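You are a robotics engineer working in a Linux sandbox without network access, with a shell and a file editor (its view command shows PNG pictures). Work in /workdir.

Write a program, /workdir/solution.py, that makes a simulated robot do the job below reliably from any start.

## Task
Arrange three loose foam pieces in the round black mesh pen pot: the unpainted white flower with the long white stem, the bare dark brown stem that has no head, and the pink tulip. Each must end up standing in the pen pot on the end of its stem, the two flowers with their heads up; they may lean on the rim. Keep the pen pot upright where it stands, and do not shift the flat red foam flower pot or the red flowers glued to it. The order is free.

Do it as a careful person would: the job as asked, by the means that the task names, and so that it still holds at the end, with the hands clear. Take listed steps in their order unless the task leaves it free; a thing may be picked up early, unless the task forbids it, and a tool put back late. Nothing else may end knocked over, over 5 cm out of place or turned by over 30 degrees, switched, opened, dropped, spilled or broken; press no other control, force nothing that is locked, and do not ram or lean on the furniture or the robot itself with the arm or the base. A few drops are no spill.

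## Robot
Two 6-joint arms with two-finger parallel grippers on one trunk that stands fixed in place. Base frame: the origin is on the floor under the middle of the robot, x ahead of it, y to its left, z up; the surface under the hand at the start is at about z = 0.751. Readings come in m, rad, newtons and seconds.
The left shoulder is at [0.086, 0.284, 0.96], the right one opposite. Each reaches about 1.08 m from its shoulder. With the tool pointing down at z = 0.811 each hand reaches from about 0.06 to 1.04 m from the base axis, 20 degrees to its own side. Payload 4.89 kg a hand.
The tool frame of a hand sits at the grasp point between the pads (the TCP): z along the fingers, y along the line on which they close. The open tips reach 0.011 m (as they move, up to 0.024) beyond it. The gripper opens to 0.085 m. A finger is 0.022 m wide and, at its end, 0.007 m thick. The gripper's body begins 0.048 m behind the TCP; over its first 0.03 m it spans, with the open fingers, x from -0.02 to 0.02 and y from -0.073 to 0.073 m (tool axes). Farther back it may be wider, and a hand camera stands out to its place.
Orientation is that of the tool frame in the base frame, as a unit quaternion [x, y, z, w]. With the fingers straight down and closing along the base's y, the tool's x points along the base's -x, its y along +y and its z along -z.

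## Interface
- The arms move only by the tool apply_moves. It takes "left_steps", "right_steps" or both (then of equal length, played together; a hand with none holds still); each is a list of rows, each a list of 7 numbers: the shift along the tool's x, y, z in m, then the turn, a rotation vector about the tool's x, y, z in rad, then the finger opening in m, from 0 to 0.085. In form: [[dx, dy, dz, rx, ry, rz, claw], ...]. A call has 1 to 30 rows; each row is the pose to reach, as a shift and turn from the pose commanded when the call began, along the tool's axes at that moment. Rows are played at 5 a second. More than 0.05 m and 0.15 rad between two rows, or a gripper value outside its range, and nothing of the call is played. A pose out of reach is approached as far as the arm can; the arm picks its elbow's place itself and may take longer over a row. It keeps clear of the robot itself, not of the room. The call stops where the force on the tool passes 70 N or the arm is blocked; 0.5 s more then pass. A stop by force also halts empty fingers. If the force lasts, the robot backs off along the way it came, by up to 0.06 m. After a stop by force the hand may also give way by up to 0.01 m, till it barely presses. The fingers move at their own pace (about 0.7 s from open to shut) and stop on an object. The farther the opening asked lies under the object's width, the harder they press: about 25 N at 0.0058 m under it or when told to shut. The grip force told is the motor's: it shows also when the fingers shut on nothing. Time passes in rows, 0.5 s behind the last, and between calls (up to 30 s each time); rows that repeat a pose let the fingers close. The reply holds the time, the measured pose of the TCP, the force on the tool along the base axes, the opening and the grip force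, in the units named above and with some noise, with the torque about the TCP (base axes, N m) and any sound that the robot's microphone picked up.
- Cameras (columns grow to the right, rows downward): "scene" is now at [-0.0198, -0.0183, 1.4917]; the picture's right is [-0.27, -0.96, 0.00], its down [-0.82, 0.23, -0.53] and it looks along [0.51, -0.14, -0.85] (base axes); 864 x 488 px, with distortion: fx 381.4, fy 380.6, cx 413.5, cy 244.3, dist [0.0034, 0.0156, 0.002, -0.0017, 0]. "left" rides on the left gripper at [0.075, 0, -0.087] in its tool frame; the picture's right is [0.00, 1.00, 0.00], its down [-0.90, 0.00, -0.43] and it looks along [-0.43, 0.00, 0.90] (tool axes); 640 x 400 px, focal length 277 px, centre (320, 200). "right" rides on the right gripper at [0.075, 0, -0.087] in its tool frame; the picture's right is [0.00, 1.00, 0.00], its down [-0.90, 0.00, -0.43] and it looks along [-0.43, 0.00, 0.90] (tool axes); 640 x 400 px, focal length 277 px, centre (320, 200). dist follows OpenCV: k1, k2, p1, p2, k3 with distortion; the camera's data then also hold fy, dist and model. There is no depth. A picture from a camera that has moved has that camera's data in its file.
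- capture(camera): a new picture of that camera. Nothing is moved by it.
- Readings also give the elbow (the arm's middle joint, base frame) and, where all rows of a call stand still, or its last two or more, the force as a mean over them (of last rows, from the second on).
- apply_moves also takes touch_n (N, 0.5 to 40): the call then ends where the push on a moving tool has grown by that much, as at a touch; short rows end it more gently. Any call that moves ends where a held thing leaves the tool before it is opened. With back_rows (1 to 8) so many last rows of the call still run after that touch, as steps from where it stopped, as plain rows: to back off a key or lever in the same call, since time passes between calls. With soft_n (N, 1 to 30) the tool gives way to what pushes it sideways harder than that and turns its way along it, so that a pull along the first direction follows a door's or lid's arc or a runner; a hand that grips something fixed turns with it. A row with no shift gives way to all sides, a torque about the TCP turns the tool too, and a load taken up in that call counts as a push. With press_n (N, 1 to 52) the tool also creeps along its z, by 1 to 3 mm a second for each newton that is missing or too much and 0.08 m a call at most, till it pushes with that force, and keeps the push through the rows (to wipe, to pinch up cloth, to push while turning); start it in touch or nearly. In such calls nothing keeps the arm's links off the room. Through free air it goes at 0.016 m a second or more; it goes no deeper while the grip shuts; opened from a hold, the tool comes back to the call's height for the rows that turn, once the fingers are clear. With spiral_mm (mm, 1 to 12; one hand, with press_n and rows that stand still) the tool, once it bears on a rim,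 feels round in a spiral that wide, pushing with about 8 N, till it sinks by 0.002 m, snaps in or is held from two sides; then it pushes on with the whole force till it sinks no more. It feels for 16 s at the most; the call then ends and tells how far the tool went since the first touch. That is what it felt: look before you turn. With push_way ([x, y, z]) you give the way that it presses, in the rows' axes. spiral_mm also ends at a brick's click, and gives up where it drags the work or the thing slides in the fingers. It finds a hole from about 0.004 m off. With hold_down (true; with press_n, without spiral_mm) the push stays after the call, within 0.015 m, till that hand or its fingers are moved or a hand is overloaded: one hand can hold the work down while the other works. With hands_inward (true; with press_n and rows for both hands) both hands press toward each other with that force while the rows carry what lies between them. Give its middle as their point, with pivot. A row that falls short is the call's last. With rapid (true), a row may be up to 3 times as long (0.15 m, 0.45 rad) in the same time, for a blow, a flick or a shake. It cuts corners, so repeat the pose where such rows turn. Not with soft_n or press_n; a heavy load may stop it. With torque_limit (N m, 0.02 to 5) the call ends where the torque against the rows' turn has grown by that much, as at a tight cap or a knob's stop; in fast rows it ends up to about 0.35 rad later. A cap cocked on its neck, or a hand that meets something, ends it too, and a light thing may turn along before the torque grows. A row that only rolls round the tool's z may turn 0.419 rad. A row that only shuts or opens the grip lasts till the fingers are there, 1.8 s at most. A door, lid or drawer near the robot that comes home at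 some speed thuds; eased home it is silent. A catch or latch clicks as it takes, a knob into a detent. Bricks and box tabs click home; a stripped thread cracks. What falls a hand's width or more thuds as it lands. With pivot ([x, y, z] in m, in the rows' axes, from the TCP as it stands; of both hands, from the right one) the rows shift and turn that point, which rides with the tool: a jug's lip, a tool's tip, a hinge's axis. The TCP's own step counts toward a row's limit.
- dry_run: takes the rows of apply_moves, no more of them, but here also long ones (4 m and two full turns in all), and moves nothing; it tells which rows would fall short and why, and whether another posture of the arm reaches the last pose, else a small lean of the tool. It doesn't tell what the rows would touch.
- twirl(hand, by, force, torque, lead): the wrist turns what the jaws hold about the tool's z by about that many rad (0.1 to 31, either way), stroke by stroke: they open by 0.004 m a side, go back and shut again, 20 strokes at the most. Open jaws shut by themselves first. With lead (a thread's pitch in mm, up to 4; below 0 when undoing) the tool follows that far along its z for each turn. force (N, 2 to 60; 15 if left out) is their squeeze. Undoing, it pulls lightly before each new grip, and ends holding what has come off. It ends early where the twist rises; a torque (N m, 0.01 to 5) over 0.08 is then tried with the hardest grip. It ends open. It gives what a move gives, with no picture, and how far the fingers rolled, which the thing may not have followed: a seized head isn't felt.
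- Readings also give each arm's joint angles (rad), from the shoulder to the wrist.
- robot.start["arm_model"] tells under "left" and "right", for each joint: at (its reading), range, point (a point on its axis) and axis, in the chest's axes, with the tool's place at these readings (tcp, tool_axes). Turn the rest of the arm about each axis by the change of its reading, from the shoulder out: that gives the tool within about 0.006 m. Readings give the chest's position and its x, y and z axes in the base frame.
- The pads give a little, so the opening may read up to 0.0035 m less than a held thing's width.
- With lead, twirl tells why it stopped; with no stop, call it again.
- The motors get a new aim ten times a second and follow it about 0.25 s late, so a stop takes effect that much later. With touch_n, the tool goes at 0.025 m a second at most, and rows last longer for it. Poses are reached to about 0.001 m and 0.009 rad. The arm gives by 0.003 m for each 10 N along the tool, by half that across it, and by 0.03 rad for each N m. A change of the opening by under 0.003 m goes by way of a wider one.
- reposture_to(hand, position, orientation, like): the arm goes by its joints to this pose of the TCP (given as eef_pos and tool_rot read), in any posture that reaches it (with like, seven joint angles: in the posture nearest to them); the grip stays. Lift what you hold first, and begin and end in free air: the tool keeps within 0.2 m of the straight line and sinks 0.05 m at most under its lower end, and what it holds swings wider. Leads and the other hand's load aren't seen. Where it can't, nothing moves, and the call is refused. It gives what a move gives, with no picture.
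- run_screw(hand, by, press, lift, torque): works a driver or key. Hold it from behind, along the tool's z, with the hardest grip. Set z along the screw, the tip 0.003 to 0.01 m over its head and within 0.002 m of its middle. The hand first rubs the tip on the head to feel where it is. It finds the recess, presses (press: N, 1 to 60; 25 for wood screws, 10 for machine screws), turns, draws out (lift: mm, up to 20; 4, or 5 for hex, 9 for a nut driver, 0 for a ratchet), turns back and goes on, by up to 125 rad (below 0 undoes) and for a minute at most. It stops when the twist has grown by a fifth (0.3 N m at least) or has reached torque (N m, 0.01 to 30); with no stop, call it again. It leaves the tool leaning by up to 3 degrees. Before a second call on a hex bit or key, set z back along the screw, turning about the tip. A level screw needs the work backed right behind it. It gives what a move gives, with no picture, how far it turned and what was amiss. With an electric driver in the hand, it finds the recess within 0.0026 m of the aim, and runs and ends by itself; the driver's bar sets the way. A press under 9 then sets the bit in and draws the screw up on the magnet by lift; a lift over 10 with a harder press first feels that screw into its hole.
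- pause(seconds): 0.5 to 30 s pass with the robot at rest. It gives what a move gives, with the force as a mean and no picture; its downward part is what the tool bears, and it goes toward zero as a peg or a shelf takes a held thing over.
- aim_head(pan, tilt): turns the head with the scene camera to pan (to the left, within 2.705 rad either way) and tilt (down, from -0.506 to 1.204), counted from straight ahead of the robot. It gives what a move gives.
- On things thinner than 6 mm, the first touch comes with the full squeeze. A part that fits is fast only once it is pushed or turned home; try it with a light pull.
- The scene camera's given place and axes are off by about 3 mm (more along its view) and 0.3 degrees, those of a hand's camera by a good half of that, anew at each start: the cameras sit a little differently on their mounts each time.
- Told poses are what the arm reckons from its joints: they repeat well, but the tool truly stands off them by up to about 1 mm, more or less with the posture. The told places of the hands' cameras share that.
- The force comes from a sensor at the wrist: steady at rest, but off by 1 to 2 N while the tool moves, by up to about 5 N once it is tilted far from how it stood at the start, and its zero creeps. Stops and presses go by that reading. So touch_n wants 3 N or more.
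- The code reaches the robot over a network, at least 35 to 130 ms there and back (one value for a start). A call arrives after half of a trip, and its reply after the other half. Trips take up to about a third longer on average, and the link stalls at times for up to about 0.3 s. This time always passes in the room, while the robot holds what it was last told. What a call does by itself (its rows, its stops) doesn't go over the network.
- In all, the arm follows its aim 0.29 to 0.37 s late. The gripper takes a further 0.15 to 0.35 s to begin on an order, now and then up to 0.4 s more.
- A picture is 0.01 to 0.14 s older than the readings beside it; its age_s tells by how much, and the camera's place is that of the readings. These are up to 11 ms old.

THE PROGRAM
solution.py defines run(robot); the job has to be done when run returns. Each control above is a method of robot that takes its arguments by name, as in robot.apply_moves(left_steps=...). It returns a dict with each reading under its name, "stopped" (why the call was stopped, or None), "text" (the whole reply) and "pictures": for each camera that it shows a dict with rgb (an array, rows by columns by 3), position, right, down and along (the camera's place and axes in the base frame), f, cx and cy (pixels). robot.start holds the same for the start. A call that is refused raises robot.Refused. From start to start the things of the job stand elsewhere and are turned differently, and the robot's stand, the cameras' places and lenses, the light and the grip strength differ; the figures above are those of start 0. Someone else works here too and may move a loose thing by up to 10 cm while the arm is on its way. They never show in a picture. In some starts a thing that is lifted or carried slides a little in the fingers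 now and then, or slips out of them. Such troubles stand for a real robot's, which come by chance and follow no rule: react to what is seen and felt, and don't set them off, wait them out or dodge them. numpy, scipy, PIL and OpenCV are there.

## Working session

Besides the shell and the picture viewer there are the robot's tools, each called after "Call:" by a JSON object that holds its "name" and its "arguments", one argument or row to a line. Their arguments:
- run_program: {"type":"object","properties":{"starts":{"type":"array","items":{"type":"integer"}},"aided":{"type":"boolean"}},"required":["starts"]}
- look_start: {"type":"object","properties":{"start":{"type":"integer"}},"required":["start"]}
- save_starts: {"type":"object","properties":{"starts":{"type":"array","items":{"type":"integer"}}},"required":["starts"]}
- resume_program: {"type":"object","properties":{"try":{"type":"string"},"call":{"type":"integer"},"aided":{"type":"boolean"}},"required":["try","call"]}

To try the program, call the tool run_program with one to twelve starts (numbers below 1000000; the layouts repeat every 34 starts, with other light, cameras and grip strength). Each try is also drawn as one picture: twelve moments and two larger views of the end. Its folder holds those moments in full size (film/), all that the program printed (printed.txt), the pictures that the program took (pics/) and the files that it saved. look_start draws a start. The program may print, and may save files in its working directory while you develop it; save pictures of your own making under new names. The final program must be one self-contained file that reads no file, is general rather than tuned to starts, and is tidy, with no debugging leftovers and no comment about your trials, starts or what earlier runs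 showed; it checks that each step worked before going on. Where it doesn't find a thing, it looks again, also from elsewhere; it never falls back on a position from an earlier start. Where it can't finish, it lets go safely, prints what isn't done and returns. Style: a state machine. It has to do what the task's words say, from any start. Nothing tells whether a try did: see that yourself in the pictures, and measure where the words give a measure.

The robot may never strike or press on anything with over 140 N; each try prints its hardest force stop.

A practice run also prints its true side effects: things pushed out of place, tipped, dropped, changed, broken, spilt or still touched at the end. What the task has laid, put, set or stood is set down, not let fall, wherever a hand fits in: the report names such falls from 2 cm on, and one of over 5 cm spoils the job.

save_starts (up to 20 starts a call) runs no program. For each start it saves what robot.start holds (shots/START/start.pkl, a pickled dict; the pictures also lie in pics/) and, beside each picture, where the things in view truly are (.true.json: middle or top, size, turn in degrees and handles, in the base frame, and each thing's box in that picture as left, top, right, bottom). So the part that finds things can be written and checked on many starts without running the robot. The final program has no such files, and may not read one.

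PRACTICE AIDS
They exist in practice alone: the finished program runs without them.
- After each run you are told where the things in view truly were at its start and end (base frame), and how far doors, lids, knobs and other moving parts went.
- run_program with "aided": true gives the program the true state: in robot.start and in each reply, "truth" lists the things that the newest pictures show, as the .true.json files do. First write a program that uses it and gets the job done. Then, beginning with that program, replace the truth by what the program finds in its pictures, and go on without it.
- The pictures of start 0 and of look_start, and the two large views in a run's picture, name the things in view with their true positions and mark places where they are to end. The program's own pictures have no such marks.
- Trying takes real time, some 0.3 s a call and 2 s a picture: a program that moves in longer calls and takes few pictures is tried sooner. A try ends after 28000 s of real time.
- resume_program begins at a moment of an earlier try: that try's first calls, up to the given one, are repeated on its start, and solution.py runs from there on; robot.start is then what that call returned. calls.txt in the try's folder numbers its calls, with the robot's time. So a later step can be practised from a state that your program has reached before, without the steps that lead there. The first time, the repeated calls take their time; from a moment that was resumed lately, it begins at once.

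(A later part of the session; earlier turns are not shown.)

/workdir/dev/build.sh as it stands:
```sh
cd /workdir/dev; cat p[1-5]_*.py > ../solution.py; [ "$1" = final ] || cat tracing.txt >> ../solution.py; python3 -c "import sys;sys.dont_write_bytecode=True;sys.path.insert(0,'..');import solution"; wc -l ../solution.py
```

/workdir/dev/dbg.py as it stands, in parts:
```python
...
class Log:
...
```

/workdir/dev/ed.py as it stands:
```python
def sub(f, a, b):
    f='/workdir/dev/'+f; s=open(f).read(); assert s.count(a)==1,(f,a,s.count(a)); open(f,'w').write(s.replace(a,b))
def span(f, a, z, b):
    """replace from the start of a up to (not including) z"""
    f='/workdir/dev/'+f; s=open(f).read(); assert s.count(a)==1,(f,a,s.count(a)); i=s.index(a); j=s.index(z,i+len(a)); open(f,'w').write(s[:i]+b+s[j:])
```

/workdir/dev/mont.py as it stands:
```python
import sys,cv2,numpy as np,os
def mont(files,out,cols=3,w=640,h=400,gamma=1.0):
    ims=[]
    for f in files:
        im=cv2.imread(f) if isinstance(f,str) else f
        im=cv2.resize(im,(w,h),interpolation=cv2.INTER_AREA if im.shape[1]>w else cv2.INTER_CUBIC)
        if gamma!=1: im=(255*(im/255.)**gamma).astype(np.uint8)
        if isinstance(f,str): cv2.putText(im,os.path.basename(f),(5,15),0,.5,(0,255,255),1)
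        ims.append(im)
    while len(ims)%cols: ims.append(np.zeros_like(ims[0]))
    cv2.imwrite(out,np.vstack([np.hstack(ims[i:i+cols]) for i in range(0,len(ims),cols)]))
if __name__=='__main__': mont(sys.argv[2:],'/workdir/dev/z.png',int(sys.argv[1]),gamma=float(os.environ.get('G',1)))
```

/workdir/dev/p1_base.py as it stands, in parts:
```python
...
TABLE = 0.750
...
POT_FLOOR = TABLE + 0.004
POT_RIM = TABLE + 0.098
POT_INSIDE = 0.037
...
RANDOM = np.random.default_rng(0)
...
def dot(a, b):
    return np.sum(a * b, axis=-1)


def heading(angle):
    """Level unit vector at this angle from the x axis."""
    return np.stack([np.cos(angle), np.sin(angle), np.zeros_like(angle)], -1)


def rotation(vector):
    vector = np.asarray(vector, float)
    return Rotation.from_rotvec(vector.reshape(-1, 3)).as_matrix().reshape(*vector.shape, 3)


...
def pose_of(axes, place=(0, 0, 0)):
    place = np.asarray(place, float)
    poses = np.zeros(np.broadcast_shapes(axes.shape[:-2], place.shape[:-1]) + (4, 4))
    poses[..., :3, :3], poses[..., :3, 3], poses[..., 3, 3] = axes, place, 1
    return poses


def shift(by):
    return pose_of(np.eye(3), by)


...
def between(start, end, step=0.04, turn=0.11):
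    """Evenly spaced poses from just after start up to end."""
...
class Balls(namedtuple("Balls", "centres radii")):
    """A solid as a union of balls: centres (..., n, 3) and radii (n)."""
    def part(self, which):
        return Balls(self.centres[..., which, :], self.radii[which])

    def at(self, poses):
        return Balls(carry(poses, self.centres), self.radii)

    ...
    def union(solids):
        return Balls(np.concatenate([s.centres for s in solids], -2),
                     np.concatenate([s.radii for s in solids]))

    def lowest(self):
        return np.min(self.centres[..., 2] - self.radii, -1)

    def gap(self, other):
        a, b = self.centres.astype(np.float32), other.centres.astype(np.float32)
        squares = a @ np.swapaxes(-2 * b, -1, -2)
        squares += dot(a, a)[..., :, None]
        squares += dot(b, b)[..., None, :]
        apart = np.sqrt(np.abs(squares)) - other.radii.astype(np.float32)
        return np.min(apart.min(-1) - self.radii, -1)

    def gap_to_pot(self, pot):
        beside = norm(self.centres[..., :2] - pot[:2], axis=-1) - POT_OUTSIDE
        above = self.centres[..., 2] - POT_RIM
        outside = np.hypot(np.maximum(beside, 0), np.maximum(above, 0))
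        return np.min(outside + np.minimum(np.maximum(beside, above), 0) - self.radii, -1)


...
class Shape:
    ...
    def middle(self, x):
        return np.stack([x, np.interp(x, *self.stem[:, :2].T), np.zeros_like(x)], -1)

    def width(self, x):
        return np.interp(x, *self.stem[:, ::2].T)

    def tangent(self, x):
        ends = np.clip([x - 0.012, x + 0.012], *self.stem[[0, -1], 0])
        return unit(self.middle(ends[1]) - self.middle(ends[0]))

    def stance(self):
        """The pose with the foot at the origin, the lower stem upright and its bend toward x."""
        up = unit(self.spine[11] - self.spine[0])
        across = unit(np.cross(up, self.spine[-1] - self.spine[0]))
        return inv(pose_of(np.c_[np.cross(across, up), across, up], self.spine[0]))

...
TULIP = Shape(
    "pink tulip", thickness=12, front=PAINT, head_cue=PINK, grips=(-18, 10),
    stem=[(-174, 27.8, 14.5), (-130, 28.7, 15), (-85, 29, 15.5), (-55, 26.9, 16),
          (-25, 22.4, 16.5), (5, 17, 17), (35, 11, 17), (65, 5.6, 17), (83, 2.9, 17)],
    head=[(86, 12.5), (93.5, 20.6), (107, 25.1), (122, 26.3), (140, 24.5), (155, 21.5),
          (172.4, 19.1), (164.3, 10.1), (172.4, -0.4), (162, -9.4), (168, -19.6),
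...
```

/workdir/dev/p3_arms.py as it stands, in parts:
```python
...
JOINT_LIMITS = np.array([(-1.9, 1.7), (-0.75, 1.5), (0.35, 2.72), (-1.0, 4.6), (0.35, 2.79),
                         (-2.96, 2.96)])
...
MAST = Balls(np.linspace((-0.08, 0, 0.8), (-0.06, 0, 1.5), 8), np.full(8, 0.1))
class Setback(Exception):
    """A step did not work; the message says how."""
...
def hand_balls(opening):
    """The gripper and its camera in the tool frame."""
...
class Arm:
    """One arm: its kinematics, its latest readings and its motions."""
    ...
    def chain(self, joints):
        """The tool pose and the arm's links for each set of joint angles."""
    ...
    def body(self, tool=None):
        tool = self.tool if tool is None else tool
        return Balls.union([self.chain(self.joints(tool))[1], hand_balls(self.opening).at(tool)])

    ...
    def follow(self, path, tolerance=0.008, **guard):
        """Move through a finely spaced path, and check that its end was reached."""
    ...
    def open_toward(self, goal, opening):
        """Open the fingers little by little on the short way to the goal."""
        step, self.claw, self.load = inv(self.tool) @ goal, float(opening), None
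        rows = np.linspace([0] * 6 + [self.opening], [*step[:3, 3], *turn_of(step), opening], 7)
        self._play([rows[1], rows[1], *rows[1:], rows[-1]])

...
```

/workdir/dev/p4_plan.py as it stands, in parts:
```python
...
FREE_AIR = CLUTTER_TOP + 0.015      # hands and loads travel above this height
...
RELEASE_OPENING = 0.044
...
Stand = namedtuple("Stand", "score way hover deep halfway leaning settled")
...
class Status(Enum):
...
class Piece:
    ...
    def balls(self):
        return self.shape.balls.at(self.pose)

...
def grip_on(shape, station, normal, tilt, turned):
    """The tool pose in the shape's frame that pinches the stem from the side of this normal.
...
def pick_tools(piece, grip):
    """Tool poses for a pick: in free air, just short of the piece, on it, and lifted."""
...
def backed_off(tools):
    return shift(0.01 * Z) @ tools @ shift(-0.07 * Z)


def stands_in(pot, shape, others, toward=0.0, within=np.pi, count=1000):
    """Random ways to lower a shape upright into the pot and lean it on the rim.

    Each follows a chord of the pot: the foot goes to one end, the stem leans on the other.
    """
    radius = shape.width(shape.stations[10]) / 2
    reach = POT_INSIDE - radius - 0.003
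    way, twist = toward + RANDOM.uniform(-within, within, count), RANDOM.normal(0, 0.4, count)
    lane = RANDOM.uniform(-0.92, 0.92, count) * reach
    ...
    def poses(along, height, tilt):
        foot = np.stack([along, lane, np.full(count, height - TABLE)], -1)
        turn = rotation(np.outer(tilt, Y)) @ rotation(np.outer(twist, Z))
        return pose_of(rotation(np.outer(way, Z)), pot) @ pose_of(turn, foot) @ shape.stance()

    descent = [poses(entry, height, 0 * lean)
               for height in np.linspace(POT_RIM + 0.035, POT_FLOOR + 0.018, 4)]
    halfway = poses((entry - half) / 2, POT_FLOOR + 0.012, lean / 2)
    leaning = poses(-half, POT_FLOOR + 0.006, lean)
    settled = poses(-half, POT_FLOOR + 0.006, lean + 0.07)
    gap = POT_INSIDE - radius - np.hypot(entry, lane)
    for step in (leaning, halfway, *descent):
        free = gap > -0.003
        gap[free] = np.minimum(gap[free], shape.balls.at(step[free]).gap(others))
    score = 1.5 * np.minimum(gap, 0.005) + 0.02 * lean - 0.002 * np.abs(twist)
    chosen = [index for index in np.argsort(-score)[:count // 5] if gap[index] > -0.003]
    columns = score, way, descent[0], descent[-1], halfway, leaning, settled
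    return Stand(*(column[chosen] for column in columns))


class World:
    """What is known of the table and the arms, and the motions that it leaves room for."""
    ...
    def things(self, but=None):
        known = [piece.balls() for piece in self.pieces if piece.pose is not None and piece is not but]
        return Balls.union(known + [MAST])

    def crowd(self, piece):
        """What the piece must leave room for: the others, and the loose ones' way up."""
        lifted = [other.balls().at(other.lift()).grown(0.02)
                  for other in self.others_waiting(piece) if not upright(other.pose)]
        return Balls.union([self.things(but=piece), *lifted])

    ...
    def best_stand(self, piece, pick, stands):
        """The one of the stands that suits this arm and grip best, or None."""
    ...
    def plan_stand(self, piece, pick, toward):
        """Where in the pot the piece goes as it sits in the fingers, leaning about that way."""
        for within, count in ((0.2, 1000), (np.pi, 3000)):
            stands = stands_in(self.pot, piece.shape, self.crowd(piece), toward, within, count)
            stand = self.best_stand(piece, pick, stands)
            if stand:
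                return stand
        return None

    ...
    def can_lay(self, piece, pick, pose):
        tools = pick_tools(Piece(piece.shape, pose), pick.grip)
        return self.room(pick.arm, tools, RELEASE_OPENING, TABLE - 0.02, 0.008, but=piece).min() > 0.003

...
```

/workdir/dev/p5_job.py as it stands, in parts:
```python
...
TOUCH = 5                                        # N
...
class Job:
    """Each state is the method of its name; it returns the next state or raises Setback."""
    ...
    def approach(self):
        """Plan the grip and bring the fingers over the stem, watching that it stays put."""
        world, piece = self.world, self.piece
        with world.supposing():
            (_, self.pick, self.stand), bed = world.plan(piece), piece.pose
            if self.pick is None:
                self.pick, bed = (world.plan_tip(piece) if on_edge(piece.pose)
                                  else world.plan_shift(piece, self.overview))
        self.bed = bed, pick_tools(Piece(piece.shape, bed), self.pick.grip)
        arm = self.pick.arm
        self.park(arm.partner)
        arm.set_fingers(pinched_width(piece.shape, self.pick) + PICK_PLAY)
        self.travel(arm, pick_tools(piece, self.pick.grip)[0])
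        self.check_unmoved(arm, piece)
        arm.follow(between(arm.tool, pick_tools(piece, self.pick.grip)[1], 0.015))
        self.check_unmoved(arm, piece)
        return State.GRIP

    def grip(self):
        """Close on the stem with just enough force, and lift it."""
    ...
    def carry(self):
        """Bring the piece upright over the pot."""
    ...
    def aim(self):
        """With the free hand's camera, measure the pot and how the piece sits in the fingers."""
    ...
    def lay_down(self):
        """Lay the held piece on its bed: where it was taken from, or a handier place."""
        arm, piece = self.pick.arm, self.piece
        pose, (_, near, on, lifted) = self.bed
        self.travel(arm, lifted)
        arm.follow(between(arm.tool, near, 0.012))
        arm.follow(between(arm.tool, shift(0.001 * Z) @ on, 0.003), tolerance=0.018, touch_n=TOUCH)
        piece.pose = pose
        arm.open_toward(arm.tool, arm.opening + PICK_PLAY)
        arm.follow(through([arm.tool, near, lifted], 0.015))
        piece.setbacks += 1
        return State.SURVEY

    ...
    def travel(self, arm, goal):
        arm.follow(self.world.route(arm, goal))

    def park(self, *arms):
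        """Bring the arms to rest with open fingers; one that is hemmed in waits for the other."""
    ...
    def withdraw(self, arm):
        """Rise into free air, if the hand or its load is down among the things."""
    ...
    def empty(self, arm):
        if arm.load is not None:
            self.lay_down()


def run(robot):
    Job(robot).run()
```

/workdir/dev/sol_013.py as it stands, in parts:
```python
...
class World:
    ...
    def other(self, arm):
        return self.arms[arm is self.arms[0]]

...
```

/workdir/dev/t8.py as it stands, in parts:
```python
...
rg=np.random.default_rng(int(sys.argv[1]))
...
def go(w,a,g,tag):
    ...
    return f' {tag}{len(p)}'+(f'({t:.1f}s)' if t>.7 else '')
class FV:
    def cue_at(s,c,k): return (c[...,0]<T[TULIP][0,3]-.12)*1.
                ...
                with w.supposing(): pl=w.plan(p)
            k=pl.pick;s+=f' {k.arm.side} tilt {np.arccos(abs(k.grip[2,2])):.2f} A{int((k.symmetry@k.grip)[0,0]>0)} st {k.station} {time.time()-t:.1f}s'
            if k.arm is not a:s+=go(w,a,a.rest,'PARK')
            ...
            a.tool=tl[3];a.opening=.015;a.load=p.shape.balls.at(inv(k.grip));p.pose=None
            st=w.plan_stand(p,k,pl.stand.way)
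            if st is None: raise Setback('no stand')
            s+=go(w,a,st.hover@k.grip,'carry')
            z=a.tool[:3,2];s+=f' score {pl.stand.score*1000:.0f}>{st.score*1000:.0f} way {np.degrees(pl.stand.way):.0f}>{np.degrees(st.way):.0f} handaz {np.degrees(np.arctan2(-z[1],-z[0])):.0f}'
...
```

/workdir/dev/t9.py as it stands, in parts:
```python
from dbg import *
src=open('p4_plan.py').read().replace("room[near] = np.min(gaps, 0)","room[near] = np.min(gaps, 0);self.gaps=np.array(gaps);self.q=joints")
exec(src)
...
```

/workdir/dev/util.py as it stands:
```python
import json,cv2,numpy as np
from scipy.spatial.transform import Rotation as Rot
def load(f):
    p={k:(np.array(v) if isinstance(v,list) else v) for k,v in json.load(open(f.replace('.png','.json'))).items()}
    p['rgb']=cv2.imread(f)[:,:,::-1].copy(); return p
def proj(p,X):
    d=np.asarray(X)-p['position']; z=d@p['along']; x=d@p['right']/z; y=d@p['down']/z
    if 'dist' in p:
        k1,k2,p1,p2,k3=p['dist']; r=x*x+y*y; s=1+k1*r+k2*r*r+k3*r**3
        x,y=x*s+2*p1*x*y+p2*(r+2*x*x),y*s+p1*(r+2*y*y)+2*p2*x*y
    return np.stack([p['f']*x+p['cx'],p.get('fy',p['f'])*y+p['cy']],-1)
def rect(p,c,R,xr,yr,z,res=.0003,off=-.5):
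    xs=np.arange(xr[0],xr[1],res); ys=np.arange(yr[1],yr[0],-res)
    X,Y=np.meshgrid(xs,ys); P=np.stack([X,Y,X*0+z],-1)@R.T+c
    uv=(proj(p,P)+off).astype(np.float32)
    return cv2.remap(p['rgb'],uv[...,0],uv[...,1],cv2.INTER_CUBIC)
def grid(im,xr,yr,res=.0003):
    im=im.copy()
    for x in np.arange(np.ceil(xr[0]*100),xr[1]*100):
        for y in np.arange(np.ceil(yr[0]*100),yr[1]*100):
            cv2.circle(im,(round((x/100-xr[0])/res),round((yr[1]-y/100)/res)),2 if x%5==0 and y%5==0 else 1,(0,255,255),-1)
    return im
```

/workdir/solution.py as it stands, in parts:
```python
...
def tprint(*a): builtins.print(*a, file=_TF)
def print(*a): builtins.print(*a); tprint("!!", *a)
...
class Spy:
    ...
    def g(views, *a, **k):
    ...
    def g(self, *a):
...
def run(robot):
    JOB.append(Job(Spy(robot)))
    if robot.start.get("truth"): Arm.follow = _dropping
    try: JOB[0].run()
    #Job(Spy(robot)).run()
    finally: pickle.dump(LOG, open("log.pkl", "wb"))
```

```bash
cd /workdir/dev; export OMP_NUM_THREADS=1; grep -vE "^== recover|no clear way|== lay_down" ../runs/025_start220/trace.txt | sed -E 's/ +/ /g' | tail -34 | cut -c1-170
```

```text
 find_lying [68, 70] pink tulip 0.62 at [0.647 0.001 0.799] ax [-1. 0.04 0.04] n [0.05 0.43 0.9 ] [[0.39, 0.92, 0.45, 0.31], [0.74, 0.85, 0.78, 0.46]] 5.6s
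== approach t=195.6 cpu=73
 #71 l 20 [0.3795, 0.3245, 1.2316] o 0.0853 0.1 F [0.1, -0.4, -0.3] q [-0.126, -0.403, 0.0, 1.655, 1.25, 1.569, -0.005] 
 #72 r 3 [0.38, -0.3246, 1.2324] o 0.03 0.0 F [1.0, 0.0, 0.5] q [-0.126, -0.405, 0.0, 1.656, 1.255, 1.567, -0.002] 
 #73 r 22 [0.578, -0.0882, 1.009] o 0.03 0.0 F [0.1, 1.3, -0.2] q [0.524, 0.363, 0.0, 1.539, 1.869, 2.021, -1.552] 
 #74 r 10 [0.6682, 0.0162, 0.9116] o 0.03 0.0 F [-0.2, 2.0, -0.1] q [0.639, 0.747, 0.0, 1.274, 2.056, 2.218, -2.417] 
== check_unmoved t=216.7 cpu=74
 at [0.648 0.001 0.799] ax [-1. 0.04 0.04] n [0.05 0.4 0.91] [0.09 nan 0.48 0.18]
 #76 r 5 [0.6681, 0.0022, 0.8547] o 0.03 0.1 F [-0.2, 2.4, 0.0] q [0.618, 0.787, 0.0, 1.368, 2.218, 2.196, -2.44] 
== check_unmoved t=218.8 cpu=74
 at [0.648 0.002 0.799] ax [-1. 0.04 0.03] n [0.04 0.39 0.92] [ nan nan 0.59 0.41]
 plan right tilt 0.45 A0 st -0.018 score 18.9 way 18 lean at [0.509 0.11 0.923]
== grip t=218.8 cpu=75
 #78 r 9 [0.6657, -0.0098, 0.8263] o 0.03 0.1 F [-0.4, 2.0, -0.1] q [0.602, 0.799, 0.0, 1.438, 2.335, 2.183, -2.468] 
 #79 r 3 [0.6657, -0.0098, 0.8263] o 0.0173 5.7 F [-0.4, 2.1, -0.1] q [0.602, 0.799, 0.0, 1.438, 2.335, 2.183, -2.468] 
 #80 r 3 [0.6657, -0.0098, 0.8263] o 0.0168 10.0 F [-0.5, 2.0, -0.1] q [0.602, 0.799, 0.0, 1.438, 2.335, 2.183, -2.468] 
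 #81 r 3 [0.6657, -0.0098, 0.8263] o 0.0168 12.4 F [-0.3, 1.9, -0.1] q [0.602, 0.799, 0.0, 1.438, 2.335, 2.183, -2.468] 
 #82 r 10 [0.6665, -0.0095, 0.9272] o 0.0168 12.1 F [0.0, 1.9, -0.3] q [0.602, 0.674, 0.0, 1.367, 2.131, 2.185, -2.459] 
== carry t=229.2 cpu=75
 #83 r 23 [0.4758, 0.0803, 1.0317] o 0.0168 12.4 F [2.8, -1.8, 0.7] q [0.471, 0.215, 0.0, 2.094, 3.082, 1.037, -0.56] 
 #84 r 4 [0.445, 0.0852, 1.0402] o 0.0168 12.4 F [2.8, -1.8, 0.3] q [0.424, 0.272, 0.0, 2.196, 3.405, 0.806, -0.283] 
== aim t=236.1 cpu=75
 #85 l 8 [0.3998, 0.239, 1.0447] o 0.0853 0.0 F [-0.4, -0.4, -1.3] q [-0.295, -0.567, 0.0, 2.358, 1.887, 0.963, 0.305] 
 #87 l 18 [0.4954, 0.2975, 0.9958] o 0.0853 0.0 F [-0.9, 0.9, -0.6] q [-0.412, 0.136, 0.0, 1.913, 1.293, 0.888, 1.112] 
 find_pot_near [86, 88] [0.445 0.129 0.75 ] [0.381 0.393] 
 fit_held [86, 88, 89] pink tulip foot moved [-15.7 -26.4 2.9] gain 0.40>0.67 at [0.474 0.105 1.056] ax [0.1 0.2 0.97] n [-0.4 -0.89 0.23] [[0.72, nan, 0.65, 0.53], [0.95
 plan right tilt 0.26 A0 st -0.018 score 21.8 way 10 lean at [0.514 0.106 0.917]
!! AIM (pink tulip): there is no way into the pot from here
== carry t=243.4 cpu=79
 #90 l 19 [0.3803, 0.3237, 1.2329] o 0.0853 0.1 F [0.4, 0.2, -0.1] q [-0.124, -0.405, 0.0, 1.655, 1.255, 1.566, -0.003] 
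!! CARRY (pink tulip): there is no way into the pot with this grip
== finish t=251.2 cpu=119
 #91 r 16 [0.3807, -0.3232, 1.2332] o 0.0168 11.8 F [1.2, 0.5, -0.4] q [-0.12, -0.4, 0.0, 1.649, 1.25, 1.569, 0.005] 
!! Not done. Not seen standing in the pen pot: pink tulip, white flower.
```

```bash
cd /workdir/dev; export OMP_NUM_THREADS=1; cat > t39.py <<'E'
from dbg import *
class R: start=pickle.load(open('/workdir/shots/0/start.pkl','rb'))
w=World(R);L=Log('025_start220');T,Wh,B=w.pieces
for e in L.ev:
    if e[0] in('find_lying','check_unmoved'): [p for p in w.pieces if p.shape.name==e[2]][0].pose=e[5]
    if e[0]=='find_standing': B.pose=e[5];B.status=Status.STANDING
    if e[0]=='find_pot_near' and len(e[1])>1: w.pot=e[5]
    if e[0]=='fit_held': held,bel=e[5],e[3][0]
l,r=w.arms;l.tool=l.rest;g0=grip_on(TULIP,-.018,Z,.45,False);r.tool=bel@g0;r.opening=.0168
bed=T.pose;T.pose=None
def gaps(arm,tools,but):
    joints=arm.joints(tools);links=arm.chain(joints)[1];hand=hand_balls(.044).at(tools)
    sh,fo,wr=(links.part(p) for p in(Arm.SHOULDER,Arm.FOREARM,Arm.WRIST));outer=Balls.union([fo,wr]);th=w.things(but)
    J=.1*np.minimum(joints-JOINT_LIMITS[:,0],JOINT_LIMITS[:,1]-joints)
    return dict(**{f'j{i}':J[...,i] for i in range(6)},hl=hand.lowest()-POT_RIM+.008,ol=outer.lowest()-FREE_AIR,rob=Balls.union([links,hand]).gap(Balls.union([MAST,arm.partner.body()]))-.03,hs=hand.gap(Balls.union([sh,fo]))-.01,ws=wr.gap(sh)-.015,ht=hand.gap(th)-.004,ot=outer.gap(th)-.025,hp=hand.gap_to_pot(w.pot)-.004)
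if __name__=='__main__':
  for g in(g0,inv(held)@r.tool):
    st=stands_in(w.pot,TULIP,w.crowd(T),0,np.pi,3000);poses=np.array(st[2:]);tools=np.concatenate([poses@g,backed_off(poses[-1:]@g)])
    G=gaps(r,tools,T);way=(np.degrees(st.way)+15)%360//30
    for k in range(12):
        m=way==k
        if m.any():
            tot=np.min([v.min(0) for v in G.values()],0);i=np.flatnonzero(m)[tot[m].argmax()]
            print(k*30,m.sum(),(tot[m]>0).sum(),{n:(int(v[:,i].argmin()),round(v[:,i].min()*1000)) for n,v in G.items() if v[:,i].min()<.003})
    print()
E
python3 t39.py
```

```text
0 103 36 {}
30 37 5 {}
90 2 0 {'j2': (0, -35), 'ht': (1, -9)}
120 32 0 {'j2': (0, -35), 'j5': (0, 1)}
150 83 0 {'j2': (0, -35), 'j5': (0, -7), 'rob': (5, -4)}
180 136 0 {'j2': (0, -35), 'j5': (0, -7), 'rob': (5, -23)}
210 104 0 {'j2': (0, -35), 'j5': (0, -8), 'rob': (5, -18)}
240 36 0 {'rob': (5, -44)}
330 14 3 {}

0 100 0 {'j4': (5, -13), 'hl': (4, -20), 'ol': (1, -19)}
30 38 0 {'j4': (0, -13), 'hl': (3, -10), 'ht': (3, -10)}
90 2 0 {'j1': (4, 1), 'j2': (0, -35), 'j5': (0, 2), 'hl': (4, -31), 'ol': (4, -11), 'ht': (1, -11), 'ot': (5, 2)}
120 44 0 {'j1': (4, 3), 'j2': (0, -35), 'j5': (0, -4), 'hl': (4, -22), 'ht': (1, -3)}
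150 97 0 {'j1': (4, 1), 'j2': (0, -35), 'j5': (0, -11), 'hl': (4, -27), 'ol': (4, -3), 'rob': (0, -6)}
180 129 0 {'j2': (0, -35), 'j5': (0, -15), 'hl': (4, -18), 'rob': (0, -25)}
210 95 0 {'j2': (0, -35), 'j5': (0, -17), 'hl': (4, -10), 'rob': (0, -20)}
240 21 0 {'j5': (4, -14), 'hl': (4, -8), 'rob': (5, -71)}
330 21 0 {'hl': (1, -4), 'ol': (1, -55)}
```

```bash
cd /workdir/dev; export OMP_NUM_THREADS=1; cat > t40.py <<'E'
import re,glob
rows=[]
for f in sorted(glob.glob('/workdir/runs/0[12]*/trace.txt')):
    d=f.split('/')[3]
    if d[:3]<'016': continue
    T=open(f).read()
    for m in re.finditer(r'plan (\w+) tilt (\S+) A(\d) st (\S+) [^\n]*\n== grip[^\n]*\n((?: +#[^\n]*\n)+)== carry[^\n]*\n(?: +#[^\n]*\n)+== aim[^\n]*\n(?: +#[^\n]*\n)+[^\n]*\n +fit_held \[.*?\] (\w+)[^\n]*\n +plan \w+ tilt (\S+)',T):
        o=re.findall(r' o (\S+) (\S+) F',m[5])[1:]
        rows.append((m[6],float(o[-1][1]),d,m[4],m[2],round(float(m[7])-float(m[2]),2),' '.join(f'{float(a)*1000:.1f}/{b}' for a,b in o[:-1])))
for r in sorted(rows):
    if r[0]=='pink' or abs(r[5])>.08: print(*r)
E
python3 t40.py
```

```text
brown 13.7 020_start155 -0.06 0.75 0.62 15.2/9.0 14.8/14.3
brown 14.6 024_start210 -0.06 0.60 0.35 15.2/9.0 14.7/14.2 14.7/14.2 14.7/14.7
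pink 9.5 020_start147 -0.018 0.60 -0.01 17.3/3.6 16.7/9.2 16.7/10.1
pink 10.3 021_start20 -0.018 0.40 0.0 17.2/6.8 17.2/10.2
pink 10.3 023_start237 -0.018 0.60 -0.01 17.1/5.1 16.8/10.5
pink 10.5 017_start16 -0.018 0.45 -0.01 17.2/4.5 17.2/9.8
pink 10.6 017_start16 -0.018 0.30 -0.02 17.5/5.5 17.5/10.6
pink 10.7 024_start213 -0.018 0.60 0.0 17.2/6.6 17.2/11.1
pink 10.9 020_start157 -0.018 0.60 -0.06 17.1/5.9 17.1/10.1
pink 11.3 021_start9 -0.018 0.45 0.03 17.2/6.2 17.2/11.4
pink 11.5 023_start236 -0.018 0.60 -0.03 16.8/5.0 16.8/11.7
pink 12.1 025_start220 -0.018 0.45 -0.19 17.3/5.7 16.8/10.0 16.8/12.4
pink 12.3 021_start3 0.01 0.30 -0.01 17.1/4.5 17.1/12.9
pink 12.4 024_start217 -0.018 0.45 -0.01 16.8/6.7 16.8/12.0 16.8/12.5
pink 12.5 024_start216 -0.018 0.60 0.0 17.3/5.5 16.7/13.0 16.7/13.4
pink 13.3 020_start169 -0.018 0.60 -0.01 16.7/5.8 16.7/13.2 16.7/13.3
pink 13.3 021_start3 0.01 0.10 -0.03 17.1/6.2 17.1/12.4 17.1/12.8
pink 13.6 020_start165 -0.018 0.40 0.0 17.1/8.5 16.8/14.6
pink 13.8 020_start155 -0.018 0.60 -0.09 16.8/6.8 16.8/13.6 16.8/13.3
pink 14.1 024_start210 -0.018 0.60 -0.01 17.3/7.5 17.3/14.1
pink 14.2 020_start160 -0.018 0.60 -0.01 16.6/6.8 16.6/15.1
pink 14.4 020_start166 -0.018 0.60 -0.06 17.1/5.6 16.8/10.3 16.8/14.5
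pink 15.0 017_start34 -0.018 0.60 -0.27 16.9/11.1 16.9/16.0
pink 15.1 019_start34 -0.018 0.40 -0.12 16.9/10.0 16.9/15.3
pink 15.1 024_start208 -0.018 0.45 -0.09 17.2/7.3 16.8/15.8
pink 15.3 021_start12 0.01 0.60 -0.03 17.6/7.9 17.2/15.4
pink 15.3 024_start214 -0.018 0.60 -0.08 16.8/7.2 16.8/12.4 16.8/15.1
pink 15.4 021_start1 -0.018 0.45 0.01 16.8/10.3 16.8/16.0
pink 16.1 020_start151 -0.018 0.25 -0.12 17.2/7.7 16.8/16.4
pink 16.1 024_start211 -0.018 0.60 0.01 16.8/11.2 16.8/16.4
pink 16.2 020_start168 -0.018 0.60 -0.08 17.3/6.5 16.8/14.1 16.8/15.6
pink 16.2 024_start205 -0.018 0.60 -0.04 17.2/6.8 16.8/16.6
pink 16.6 020_start164 -0.018 0.60 0.01 16.8/7.3 16.8/12.3 16.8/16.1
pink 16.6 021_start6 -0.018 0.40 -0.05 16.8/9.1 16.8/12.2 16.8/16.6
pink 16.9 024_start204 -0.018 0.60 -0.02 17.3/7.6 16.6/12.8 16.6/17.1
pink 17.4 024_start209 -0.018 0.45 -0.01 16.7/9.3 16.7/17.3
pink 17.8 020_start138 -0.018 0.60 0.02 16.8/7.6 16.8/17.7
pink 18.3 018_start34 -0.018 0.60 -0.15 16.9/7.1 16.9/18.1
pink 18.3 025_start221 0.01 0.30 0.0 17.3/8.1 17.3/17.6
pink 18.4 024_start207 -0.018 0.45 -0.1 16.8/7.4 16.8/18.9
pink 19.1 020_start144 -0.018 0.45 -0.01 16.8/11.0 16.8/18.7
pink 19.2 024_start218 -0.018 0.60 -0.01 17.2/7.1 16.7/14.1 16.7/19.5
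pink 20.2 016_start34 -0.018 0.60 -0.25 17.3/6.9 16.9/17.9
white 8.8 016_start16 0.03 0.60 -0.2 14.0/5.7 14.0/9.5
white 10.1 017_start16 0.03 0.60 -0.13 14.0/5.3 14.0/11.0
white 12.7 020_start166 0.03 0.60 0.18 14.0/5.9 14.0/13.5
```

```bash
cd /workdir/dev; export OMP_NUM_THREADS=1 OPENBLAS_NUM_THREADS=1; cat > e.py <<'E'
from ed import *
span('p4_plan.py','def stands_in(','    for step in (leaning, halfway','''def stands_in(pot, shape, others, toward=0.0, within=np.pi, count=1000, liberty=0):
    """Random ways to lower a shape upright into the pot and lean it on the rim.

    Each follows a chord of the pot: the foot goes to one end, the stem leans on the other.
    With liberty (up to 1) it goes in at a slant and need not lean toward its bend.
    """
    radius = shape.width(shape.stations[10]) / 2
    reach = POT_INSIDE - radius - 0.003
    way = toward + RANDOM.uniform(-within, within, count)
    twist = RANDOM.normal(0, 0.4 + 0.8 * liberty, count)
    lane = RANDOM.uniform(-0.92, 0.92, count) * reach
    half = np.sqrt(reach ** 2 - lane ** 2)
    entry = half * RANDOM.uniform(-0.6, 0.2, count)
    lean = np.arctan2(2 * half, POT_RIM - POT_FLOOR)
    slant = liberty * lean * RANDOM.uniform(0, 0.7, count)

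    def poses(along, height, tilt):
        foot = np.stack([along, lane, np.full(count, height - TABLE)], -1)
        turn = rotation(np.outer(tilt, Y)) @ rotation(np.outer(twist, Z))
        return pose_of(rotation(np.outer(way, Z)), pot) @ pose_of(turn, foot) @ shape.stance()

    descent = [poses(entry + slant * (height - POT_RIM + 0.04), height, slant)
               for height in np.linspace(POT_RIM + 0.035, POT_FLOOR + 0.018, 4)]
    halfway = poses((entry - 0.04 * slant - half) / 2, POT_FLOOR + 0.012, (slant + lean) / 2)
    leaning = poses(-half, POT_FLOOR + 0.006, lean)
    settled = poses(-half, POT_FLOOR + 0.006, lean + 0.07)
    gap = POT_INSIDE - radius - np.hypot(np.abs(entry) + 0.04 * slant, lane)
''')
sub('p4_plan.py','0.02 * lean - 0.002 * np.abs(twist)','0.02 * lean - 0.002 * np.abs(twist) / (1 + 3 * liberty)')
span('p4_plan.py','        for within, count in ((0.2, 1000)','            stand = self.best_stand','''        for choice in ((0.2, 1000, 0), (0.3, 2000, 0.5), (np.pi, 3000, 0), (np.pi, 8000, 1)):
            stands = stands_in(self.pot, piece.shape, self.crowd(piece), toward, *choice)
''')
sub('p5_job.py','''        self.bed = bed, pick_tools(Piece(piece.shape, bed), self.pick.grip)
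''','''        self.bed = bed, self.pick.grip
''')
sub('p5_job.py','''        pose, (_, near, on, lifted) = self.bed
        self.travel(arm, lifted)
''','''        self.park(arm.partner)
        pose, grip = self.bed
        if self.world.can_lay(piece, self.pick, pose):
            grip = self.pick.grip
        _, near, on, lifted = pick_tools(Piece(piece.shape, pose), grip)
        sag = max(FREE_AIR + 0.01 - arm.load.at(lifted).lowest(), 0)
        self.travel(arm, shift(sag * Z) @ lifted)
''')
sub('p5_job.py','''        if arm.load is not None:
            self.lay_down()
''','''        """Lay the load back on its bed, or else let go of it once it touches what is below."""
        with suppress(NoRoom):
            if arm.load is not None:
                self.lay_down()
        if arm.load is not None:
            down = shift((TABLE - arm.load.at(arm.tool).lowest()) * Z) @ arm.tool
            with suppress(Setback):
                arm.follow(between(arm.tool, down, 0.005), touch_n=TOUCH)
            arm.open_toward(arm.tool, RELEASE_OPENING)
            arm.follow(between(arm.tool, backed_off(arm.tool), 0.01))
            self.withdraw(arm)
''')
E
python3 e.py; bash build.sh
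sed -e "s/^            st=w.plan_stand(p,k,pl.stand.way)\n            if st is None: raise Setback('no stand 2')//" t8.py > t41.py
python3 - <<'E'
s=open('/workdir/dev/t8.py').read()
s=s.replace("""            st=w.plan_stand(p,k,pl.stand.way)
            if st is None: raise Setback('no stand 2')
""","""            sw=rg.uniform(.15,.4);pv=p.shape.middle(k.station);ax=np.cross(Z,p.shape.tangent(k.station));up=k.symmetry[0,0]
            k0=k;k=k._replace(grip=max([pose_of(rotation(q*sw*ax),pv)@shift(-pv)@k.grip for q in(1,-1)],key=lambda g:g[0,2]*up));a.load=p.shape.balls.at(inv(k.grip))
            N.clear();t=time.time();st=w.plan_stand(p,k,pl.stand.way);s+=f' SW{sw:.2f} LEVEL{len(N)} {time.time()-t:.1f}s'
            keep=a.tool,o.tool;s+=go(w,o,o.rest,'p');ok=w.can_lay(p,k,bed);lf=pick_tools(Piece(p.shape,bed),(k if ok else k0).grip)[3]
            s+=go(w,a,shift(max(FREE_AIR+.01-a.load.at(lf).lowest(),0)*Z)@lf,'LAY' if ok else 'LAYOLD');a.tool,o.tool=keep
            if st is None:
                o.tool=o.rest;raise Setback('no stand 2 '+('' if w.plan_stand(p,k,0) else 'AT ALL'))
""").replace("k=pl.pick;s+=","bed=p.pose;k=pl.pick;s+=").replace("class FV:","N=[];_s=stands_in\ndef _w(*a,**k): N.append(1);return _s(*a,**k)\nimport dbg;dbg.stands_in=_w\nclass FV:")
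open('/workdir/dev/t41.py','w').write(s)
E
(timeout 570 python3 t41.py 5 0.0 > a.txt 2>&1 & timeout 570 python3 t41.py 8 0.0 > b.txt 2>&1; wait); wc -l a.txt b.txt; cat a.txt b.txt | grep -oE "^   \w+|LEVEL.|LAYOLD|FAIL.* " | tr '\n' ' ' | sed 's/    /\n/g' | sort | uniq -c; grep -E "ROUTE|Error" a.txt b.txt | cut -c1-200
```

```text
1757 ../solution.py
   68 a.txt
   68 b.txt
  136 total
      1    brown LEVEL1
      1   brown LEVEL2
      1   white LEVEL1
     19 brown LEVEL1
      3 brown LEVEL1 LAYOLD
      7 brown LEVEL2
      1 brown LEVEL2 LAYOLD
      2 brown LEVEL3
      9 pink LEVEL1
      1 pink LEVEL1 LAYOLD
     12 pink LEVEL2
      4 pink LEVEL3
      7 pink LEVEL4
      1 pink LEVEL4 FAIL no stand 2
     19 white LEVEL1
      1 white LEVEL1 
      1 white LEVEL1 LAYOLD
      8 white LEVEL2
      1 white LEVEL2 LAYOLD
      2 white LEVEL4
      1 white LEVEL4 FAIL no stand 2
```

```bash
cd /workdir/dev; cat > e.py <<'E'
from ed import *
sub('tracing.txt','''def run(robot):
    JOB''','''_aim = Job.aim; LAID = set()
def _forced(self):
    state = _aim(self)
    if self.piece not in LAID:
        LAID.add(self.piece); self.stand = None; raise Setback("forced lay-down")
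    w = self.world; st = stands_in(w.pot, self.piece.shape, w.crowd(self.piece), 0, np.pi, 8000, 1)
    ax = (st.deep @ inv(self.piece.shape.stance()))[:, :3, :3]; tw = np.arccos(dot(ax[:, :, 1], heading(st.way + np.pi / 2))); sl = np.arccos(ax[:, 2, 2])
    st = w.best_stand(self.piece, self.pick, Stand(*(c[(tw > .8) & (sl > .15)] for c in st)))
    tprint("FORCED ODD STAND", st is not None); self.stand = st or self.stand
    return state
def run(robot):
    JOB''')
sub('tracing.txt','Arm.follow = _dropping','Job.aim = _forced')
E
python3 e.py; bash build.sh
```

```text
1767 ../solution.py
```

Call:
{"name": "run_program", "arguments": {
  "starts": [220,34,207,211],
  "aided": true
}}

```text
start 220: the program ran to its end; ended at 957 s after 306 calls; force stops 0; side effects: none; picture: runs/026_start220/film.png
truly, at the start (base frame, m): unpainted foam flower middle [0.375, -0.004, 0.756], turned -88.0 degrees; pen pot top [0.448, 0.129, 0.754], turned -86.0 degrees; foam stem middle [0.363, 0.484, 0.755], turned -108.0 degrees; foam tulip middle [0.648, 0.004, 0.799], turned 89.0 degrees; foam offcut middle [0.629, 0.351, 0.819], turned 96.0 degrees; foam flower middle [0.756, 0.033, 0.791], turned 90.0 degrees; foam flower middle [0.759, -0.046, 0.791], turned 90.0 degrees; foam bar middle [0.681, 0.428, 0.795], turned 29.0 degrees; foam offcut middle [0.642, 0.417, 0.786], turned 65.0 degrees; foam offcut middle [0.728, 0.357, 0.828], turned 121.0 degrees; foam offcut middle [0.654, 0.328, 0.81], turned 144.0 degrees; foam scrap middle [0.69, 0.407, 0.793], turned 102.0 degrees; pen pot middle [0.448, 0.129, 0.799], turned -86.0 degrees; foam flower middle [0.761, -0.124, 0.791], turned 90.0 degrees; foam flower middle [0.785, 0.084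, 0.791], turned 90.0 degrees; foam offcut middle [0.73, 0.338, 0.806], turned 101.0 degrees
truly, at the end (base frame, m): unpainted foam flower middle [0.316, 0.299, 0.75], turned -100.0 degrees; pen pot top [0.439, 0.138, 0.754], turned -83.0 degrees; foam stem middle [0.414, 0.107, 0.853], turned -162.0 degrees; foam tulip middle [0.505, 0.084, 0.891], turned -38.0 degrees; foam offcut middle [0.672, 0.228, 0.823], turned 94.0 degrees; foam offcut middle [0.628, 0.233, 0.789], turned 2.0 degrees; foam offcut middle [0.681, 0.222, 0.806], turned 67.0 degrees; foam offcut middle [0.629, 0.351, 0.819], turned 96.0 degrees; foam offcut middle [0.654, 0.328, 0.81], turned 144.0 degrees; pen pot middle [0.439, 0.138, 0.799], turned -83.0 degrees; foam offcut middle [0.728, 0.357, 0.828], turned 121.0 degrees; foam leaf middle [0.747, 0.167, 0.785], turned 126.0 degrees; foam flower middle [0.785, 0.084, 0.791], turned 90.0 degrees; foam offcut middle [0.73, 0.338, 0.806], turned 101.0 degrees; foam leaf middle [0.756, 0.26, 0.786], turned 177.0 degrees; foam flower middle [0.756, 0.033, 0.791], turned 90.0 degrees
truly, parts that move: wooden box lid turns from 0 (shut) to 100 (open) degrees: -0 at the start, -0 to -0 on the way, -0 at the end
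AIM (brown stem): forced lay-down
CARRY (brown stem): it slipped out of the fingers
SURVEY (brown stem): the left arm stopped short (stopped in row 2 (left hand): the held thing left the tool; the commanded pose is now the measured one)
VERIFY (brown stem): it is not seen standing in the pot
LOWER (brown stem): it has slid in the fingers
LOWER (brown stem): it has slid in the fingers
AIM (pink tulip): forced lay-down
AIM (white flower): forced lay-down
LOWER (white flower): it has slid in the fingers
CARRY (white flower): the left arm has no clear way
LAY_DOWN (white flower): the left arm has no clear way
CARRY (white flower): the left arm has no clear way
CARRY (white flower): the left arm has no clear way
CARRY (white flower): the left arm has no clear way
CARRY (white flower): the left arm has no clear way
LAY_DOWN (white flower): the left arm has no clear way
CARRY (white flower): the left arm has no clear way
CARRY (white flower): the left arm has no clear way
CARRY (white flower): the left arm has no clear way
CARRY (white flower): the left arm has no clear way
LAY_DOWN (white flower): the left arm has no clear way
CARRY (white flower): the left arm has no clear way
CARRY (white flower): the left arm has no clear way
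CARRY (white flower): the left arm has no clear way
CARRY (white flower): the left arm has no clear way
LAY_DOWN (white flower): the left arm has no clear way
CARRY (white flower): the left arm has no clear way
CARRY (white flower): the left arm has no clear way
CARRY (white flower): the left arm has no clear way
FINISH: the left arm has no clear way
Not done. Not seen standing in the pen pot: white flower.

start 34: the program ran to its end; ended at 977 s after 265 calls; force stops 0; side effects: none; picture: runs/026_start34/film.png
truly, at the start (base frame, m): unpainted foam flower middle [0.502, -0.309, 0.755], turned -6.0 degrees; foam stem middle [0.439, 0.358, 0.755], turned 1.0 degrees; foam tulip middle [0.698, 0.004, 0.799], turned 89.0 degrees; foam offcut middle [0.679, 0.351, 0.819], turned 96.0 degrees; foam offcut middle [0.704, 0.328, 0.81], turned 144.0 degrees; foam offcut middle [0.722, 0.228, 0.823], turned 94.0 degrees; foam offcut middle [0.778, 0.357, 0.828], turned 121.0 degrees; foam offcut middle [0.731, 0.222, 0.806], turned 67.0 degrees; foam offcut middle [0.678, 0.233, 0.789], turned 2.0 degrees; foam offcut middle [0.78, 0.338, 0.806], turned 101.0 degrees; foam scrap middle [0.74, 0.407, 0.793], turned 102.0 degrees; foam offcut middle [0.692, 0.417, 0.786], turned 65.0 degrees; foam bar middle [0.731, 0.428, 0.795], turned 29.0 degrees; foam offcut middle [0.792, 0.348, 0.79], turned 55.0 degrees; foam leaf middle [0.806, 0.26, 0.786], turned 177.0 degrees; unpainted foam leaf middle [0.86, 0.248, 0.8], turned 15.0 degrees
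truly, at the end (base frame, m): unpainted foam flower middle [0.333, 0.153, 0.898], turned 7.0 degrees; pen pot top [0.359, 0.1, 0.754], turned 79.0 degrees; foam stem middle [0.38, 0.078, 0.851], turned -33.0 degrees; foam tulip middle [0.325, 0.18, 0.891], turned 120.0 degrees
truly, parts that move: wooden box lid turns from 0 (shut) to 100 (open) degrees: -0 at the start, -0 to -0 on the way, -0 at the end
AIM (brown stem): forced lay-down
LAY_DOWN (brown stem): it slipped out of the fingers
SURVEY (brown stem): the left arm stopped short (stopped in row 1 (left hand): the held thing left the tool; the commanded pose is now the measured one)
LOWER (brown stem): it has slid in the fingers
AIM (pink tulip): forced lay-down
VERIFY (pink tulip): it is not seen standing in the pot
APPROACH (pink tulip): the left arm has no clear way
INSPECT (pink tulip): a closer look does not show it there
INSPECT (pink tulip): a closer look does not show it there
SEARCH (pink tulip): it is not to be seen on the table
AIM (white flower): forced lay-down
All three pieces stand in the pen pot.

start 207: the program ran to its end; ended at 1417 s after 324 calls; force stops 0; side effects: spare stem on the floor; picture: runs/026_start207/film.png
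truly, at the start (base frame, m): unpainted foam flower middle [0.44, -0.326, 0.755], turned -146.0 degrees; pen pot top [0.445, 0.111, 0.754], turned 177.0 degrees; foam stem middle [0.439, 0.489, 0.755], turned -134.0 degrees; foam tulip middle [0.748, 0.004, 0.799], turned 89.0 degrees; foam offcut middle [0.729, 0.351, 0.819], turned 96.0 degrees; foam offcut middle [0.754, 0.328, 0.81], turned 144.0 degrees; foam offcut middle [0.742, 0.417, 0.786], turned 65.0 degrees; foam offcut middle [0.772, 0.228, 0.823], turned 94.0 degrees; foam offcut middle [0.828, 0.357, 0.828], turned 121.0 degrees; foam offcut middle [0.728, 0.233, 0.789], turned 2.0 degrees; foam bar middle [0.781, 0.428, 0.795], turned 29.0 degrees; foam scrap middle [0.79, 0.407, 0.793], turned 102.0 degrees; foam offcut middle [0.781, 0.222, 0.806], turned 67.0 degrees; foam offcut middle [0.83, 0.338, 0.806], turned 101.0 degrees; foam offcut middle [0.842, 0.348, 0.79], turned 55.0 degrees; foam leaf middle [0.856, 0.26, 0.786], turned 177.0 degrees
truly, at the end (base frame, m): unpainted foam flower middle [0.496, 0.147, 0.899], turned -81.0 degrees; pen pot top [0.445, 0.111, 0.754], turned 177.0 degrees; foam stem middle [0.281, 0.286, 0.017], turned 54.0 degrees; foam tulip middle [0.517, 0.159, 0.891], turned 41.0 degrees
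truly, parts that move: wooden box lid turns from 0 (shut) to 100 (open) degrees: -0 at the start, -0 to -0 on the way, -0 at the end
APPROACH (brown stem): it has been moved
GRIP (brown stem): it slipped out of the fingers
GRIP (brown stem): the fingers did not close on its stem
INSPECT (brown stem): a closer look does not show it there
INSPECT (brown stem): a closer look does not show it there
INSPECT (brown stem): a closer look does not show it there
INSPECT (brown stem): a closer look does not show it there
SEARCH (brown stem): it is not to be seen on the table
VERIFY (brown stem): it is not seen standing in the pot
AIM (pink tulip): forced lay-down
AIM (white flower): forced lay-down
Not done. Not seen standing in the pen pot: brown stem.

start 211: the program ran to its end; ended at 702 s after 230 calls; force stops 0; side effects: none; picture: runs/026_start211/film.png
truly, at the start (base frame, m): unpainted foam flower middle [0.342, -0.352, 0.755], turned -174.0 degrees; pen pot top [0.282, 0.074, 0.754], turned -160.0 degrees; foam stem middle [0.297, 0.34, 0.755], turned -68.0 degrees; foam tulip middle [0.648, -0.046, 0.799], turned 89.0 degrees; foam offcut middle [0.672, 0.178, 0.823], turned 94.0 degrees; foam offcut middle [0.681, 0.172, 0.806], turned 67.0 degrees; foam offcut middle [0.728, 0.307, 0.828], turned 121.0 degrees; foam offcut middle [0.654, 0.278, 0.81], turned 144.0 degrees; foam offcut middle [0.629, 0.301, 0.819], turned 96.0 degrees; foam offcut middle [0.73, 0.288, 0.806], turned 101.0 degrees; foam offcut middle [0.628, 0.183, 0.789], turned 2.0 degrees; foam leaf middle [0.756, 0.21, 0.786], turned 177.0 degrees; foam offcut middle [0.742, 0.298, 0.79], turned 55.0 degrees; unpainted foam leaf middle [0.81, 0.198, 0.8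], turned 15.0 degrees; foam leaf middle [0.747, 0.117, 0.785], turned 126.0 degrees; foam scrap middle [0.69, 0.357, 0.793], turned 102.0 degrees
truly, at the end (base frame, m): unpainted foam flower middle [0.327, 0.104, 0.903], turned -85.0 degrees; pen pot top [0.28, 0.073, 0.754], turned -157.0 degrees; foam stem middle [0.252, 0.06, 0.85], turned -152.0 degrees; foam tulip middle [0.356, 0.11, 0.894], turned 29.0 degrees
truly, parts that move: wooden box lid turns from 0 (shut) to 100 (open) degrees: -0 at the start, -0 to -0 on the way, -0 at the end
AIM (brown stem): forced lay-down
AIM (pink tulip): forced lay-down
AIM (white flower): forced lay-down
LOWER (white flower): it has slid in the fingers
All three pieces stand in the pen pot.
```

```bash
cd /workdir/dev; export OMP_NUM_THREADS=1; grep -B3 -A42 "slipped out" ../runs/026_start207/trace.txt | grep -vE "tulip|white|find_pot|^== " | sed -E 's/ +/ /g; s/q \[[^]]*\]//; s/([^0-9])0\.([0-9])/\1.\2/g' | cut -c1-150
```

```text
 #34 l 9 [.4635, .4205, .7779] o .0288 .1 F [.2, -.6, -.8]  
 #35 l 3 [.4635, .4205, .7779] o .0152 15.2 F [.3, -.3, -.9]  
 #36 l 13 [.4634, .4214, .9012] o .0128 .2 F [.2, -.6, -.5]  stopped in row 13 (left hand): the held thing left the tool; the commanded pose is now th
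!! GRIP (brown stem): it slipped out of the fingers
 #37 l 10 [.3785, .3233, 1.233] o .0128 .1 F [.4, .0, -.2]  
 #38 l 3 [.3786, .3233, 1.233] o .0851 .0 F [-.1, .1, .2]  
 find_lying [39] brown stem .92 at [.506 .463 .771] ax [.97 .24 .01] n [-.24 .97 -0. ] ERR [6.9 2.4 4.3] [[.92, .91, .97, .96]] 5.6s
 #40 l 11 [.5938, .3749, .9071] o .0851 .1 F [-1.1, .1, 1.1]  
 #42 l 12 [.5322, .5246, .9146] o .0851 .0 F [-.3, .6, .3]  
 find_lying [41, 43] brown stem .78 at [.498 .46 .771] ax [-.97 -.25 -.02] n [ .25 -.97 0. ] ERR [-1.2 -1.4 4.2] [[.46, .85, .85, .66], [.99, .95, .97
 #44 l 3 [.5323, .5245, .9147] o .024 .0 F [-.4, .4, -.1]  
 #45 l 11 [.5069, .4615, .9155] o .024 .1 F [.5, .8, .0]  
 at [.498 .46 .771] ax [-.97 -.25 -.02] n [ .25 -.97 -.04] ERR [-1.5 -1.3 3.7] [.98 nan .98 .97]
 #47 l 9 [.508, .4612, .8069] o .024 .0 F [.0, .4, .2]  
 at [.498 .46 .771] ax [-.97 -.25 -.02] n [ .25 -.97 -.03] ERR [-1.4 -.7 3.6] [.99 nan .96 .95]
 #49 l 9 [.5082, .4627, .7772] o .024 .0 F [-.1, .2, .2]  
 #50 l 3 [.5083, .4627, .7773] o .0096 6.1 F [-.1, .2, .0]  
 #51 l 3 [.5083, .4627, .7773] o .0096 25.0 F [.1, .1, .0]  
 #52 l 3 [.5083, .4627, .7773] o .0096 24.2 F [-.4, -.1, .2]  
 #53 l 3 [.5083, .4627, .7773] o .0096 .5 F [-.4, .4, -.1]  
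!! GRIP (brown stem): the fingers did not close on its stem
 #54 l 12 [.508, .4626, .9051] o .0096 .2 F [.3, .3, -.8]  
 #55 l 11 [.38, .3242, 1.2331] o .0096 .3 F [.1, 1.1, -.4]  
 #56 l 3 [.3801, .3242, 1.2331] o .0851 .1 F [.3, .6, -.4]  
 find_lying [57] brown stem .24 at [.338 .509 .755] ax [.04 1. 0. ] n [ 0. -0. 1.] ERR [ 57.1 223.1 738. ] [[.06, .29, .29, .21]] 6.0s
 find_lying [57] brown stem .35 at [ .318 -.077 .755] ax [ 0. -1. -0.] n [-0. -0. 1.] ERR [ 37.5 -362.7 738. ] [[.16, .15, .31, .24]] 20.2s
 #58 r 11 [.5482, -.2366, .9128] o .0851 .0 F [3.3, 1.2, .8]  
 #60 r 11 [.3976, -.3252, .9211] o .0851 .0 F [.6, .2, .0]  
 #62 r 7 [.3028, -.1086, .9059] o .0851 .0 F [.0, -.7, -.6]  
```

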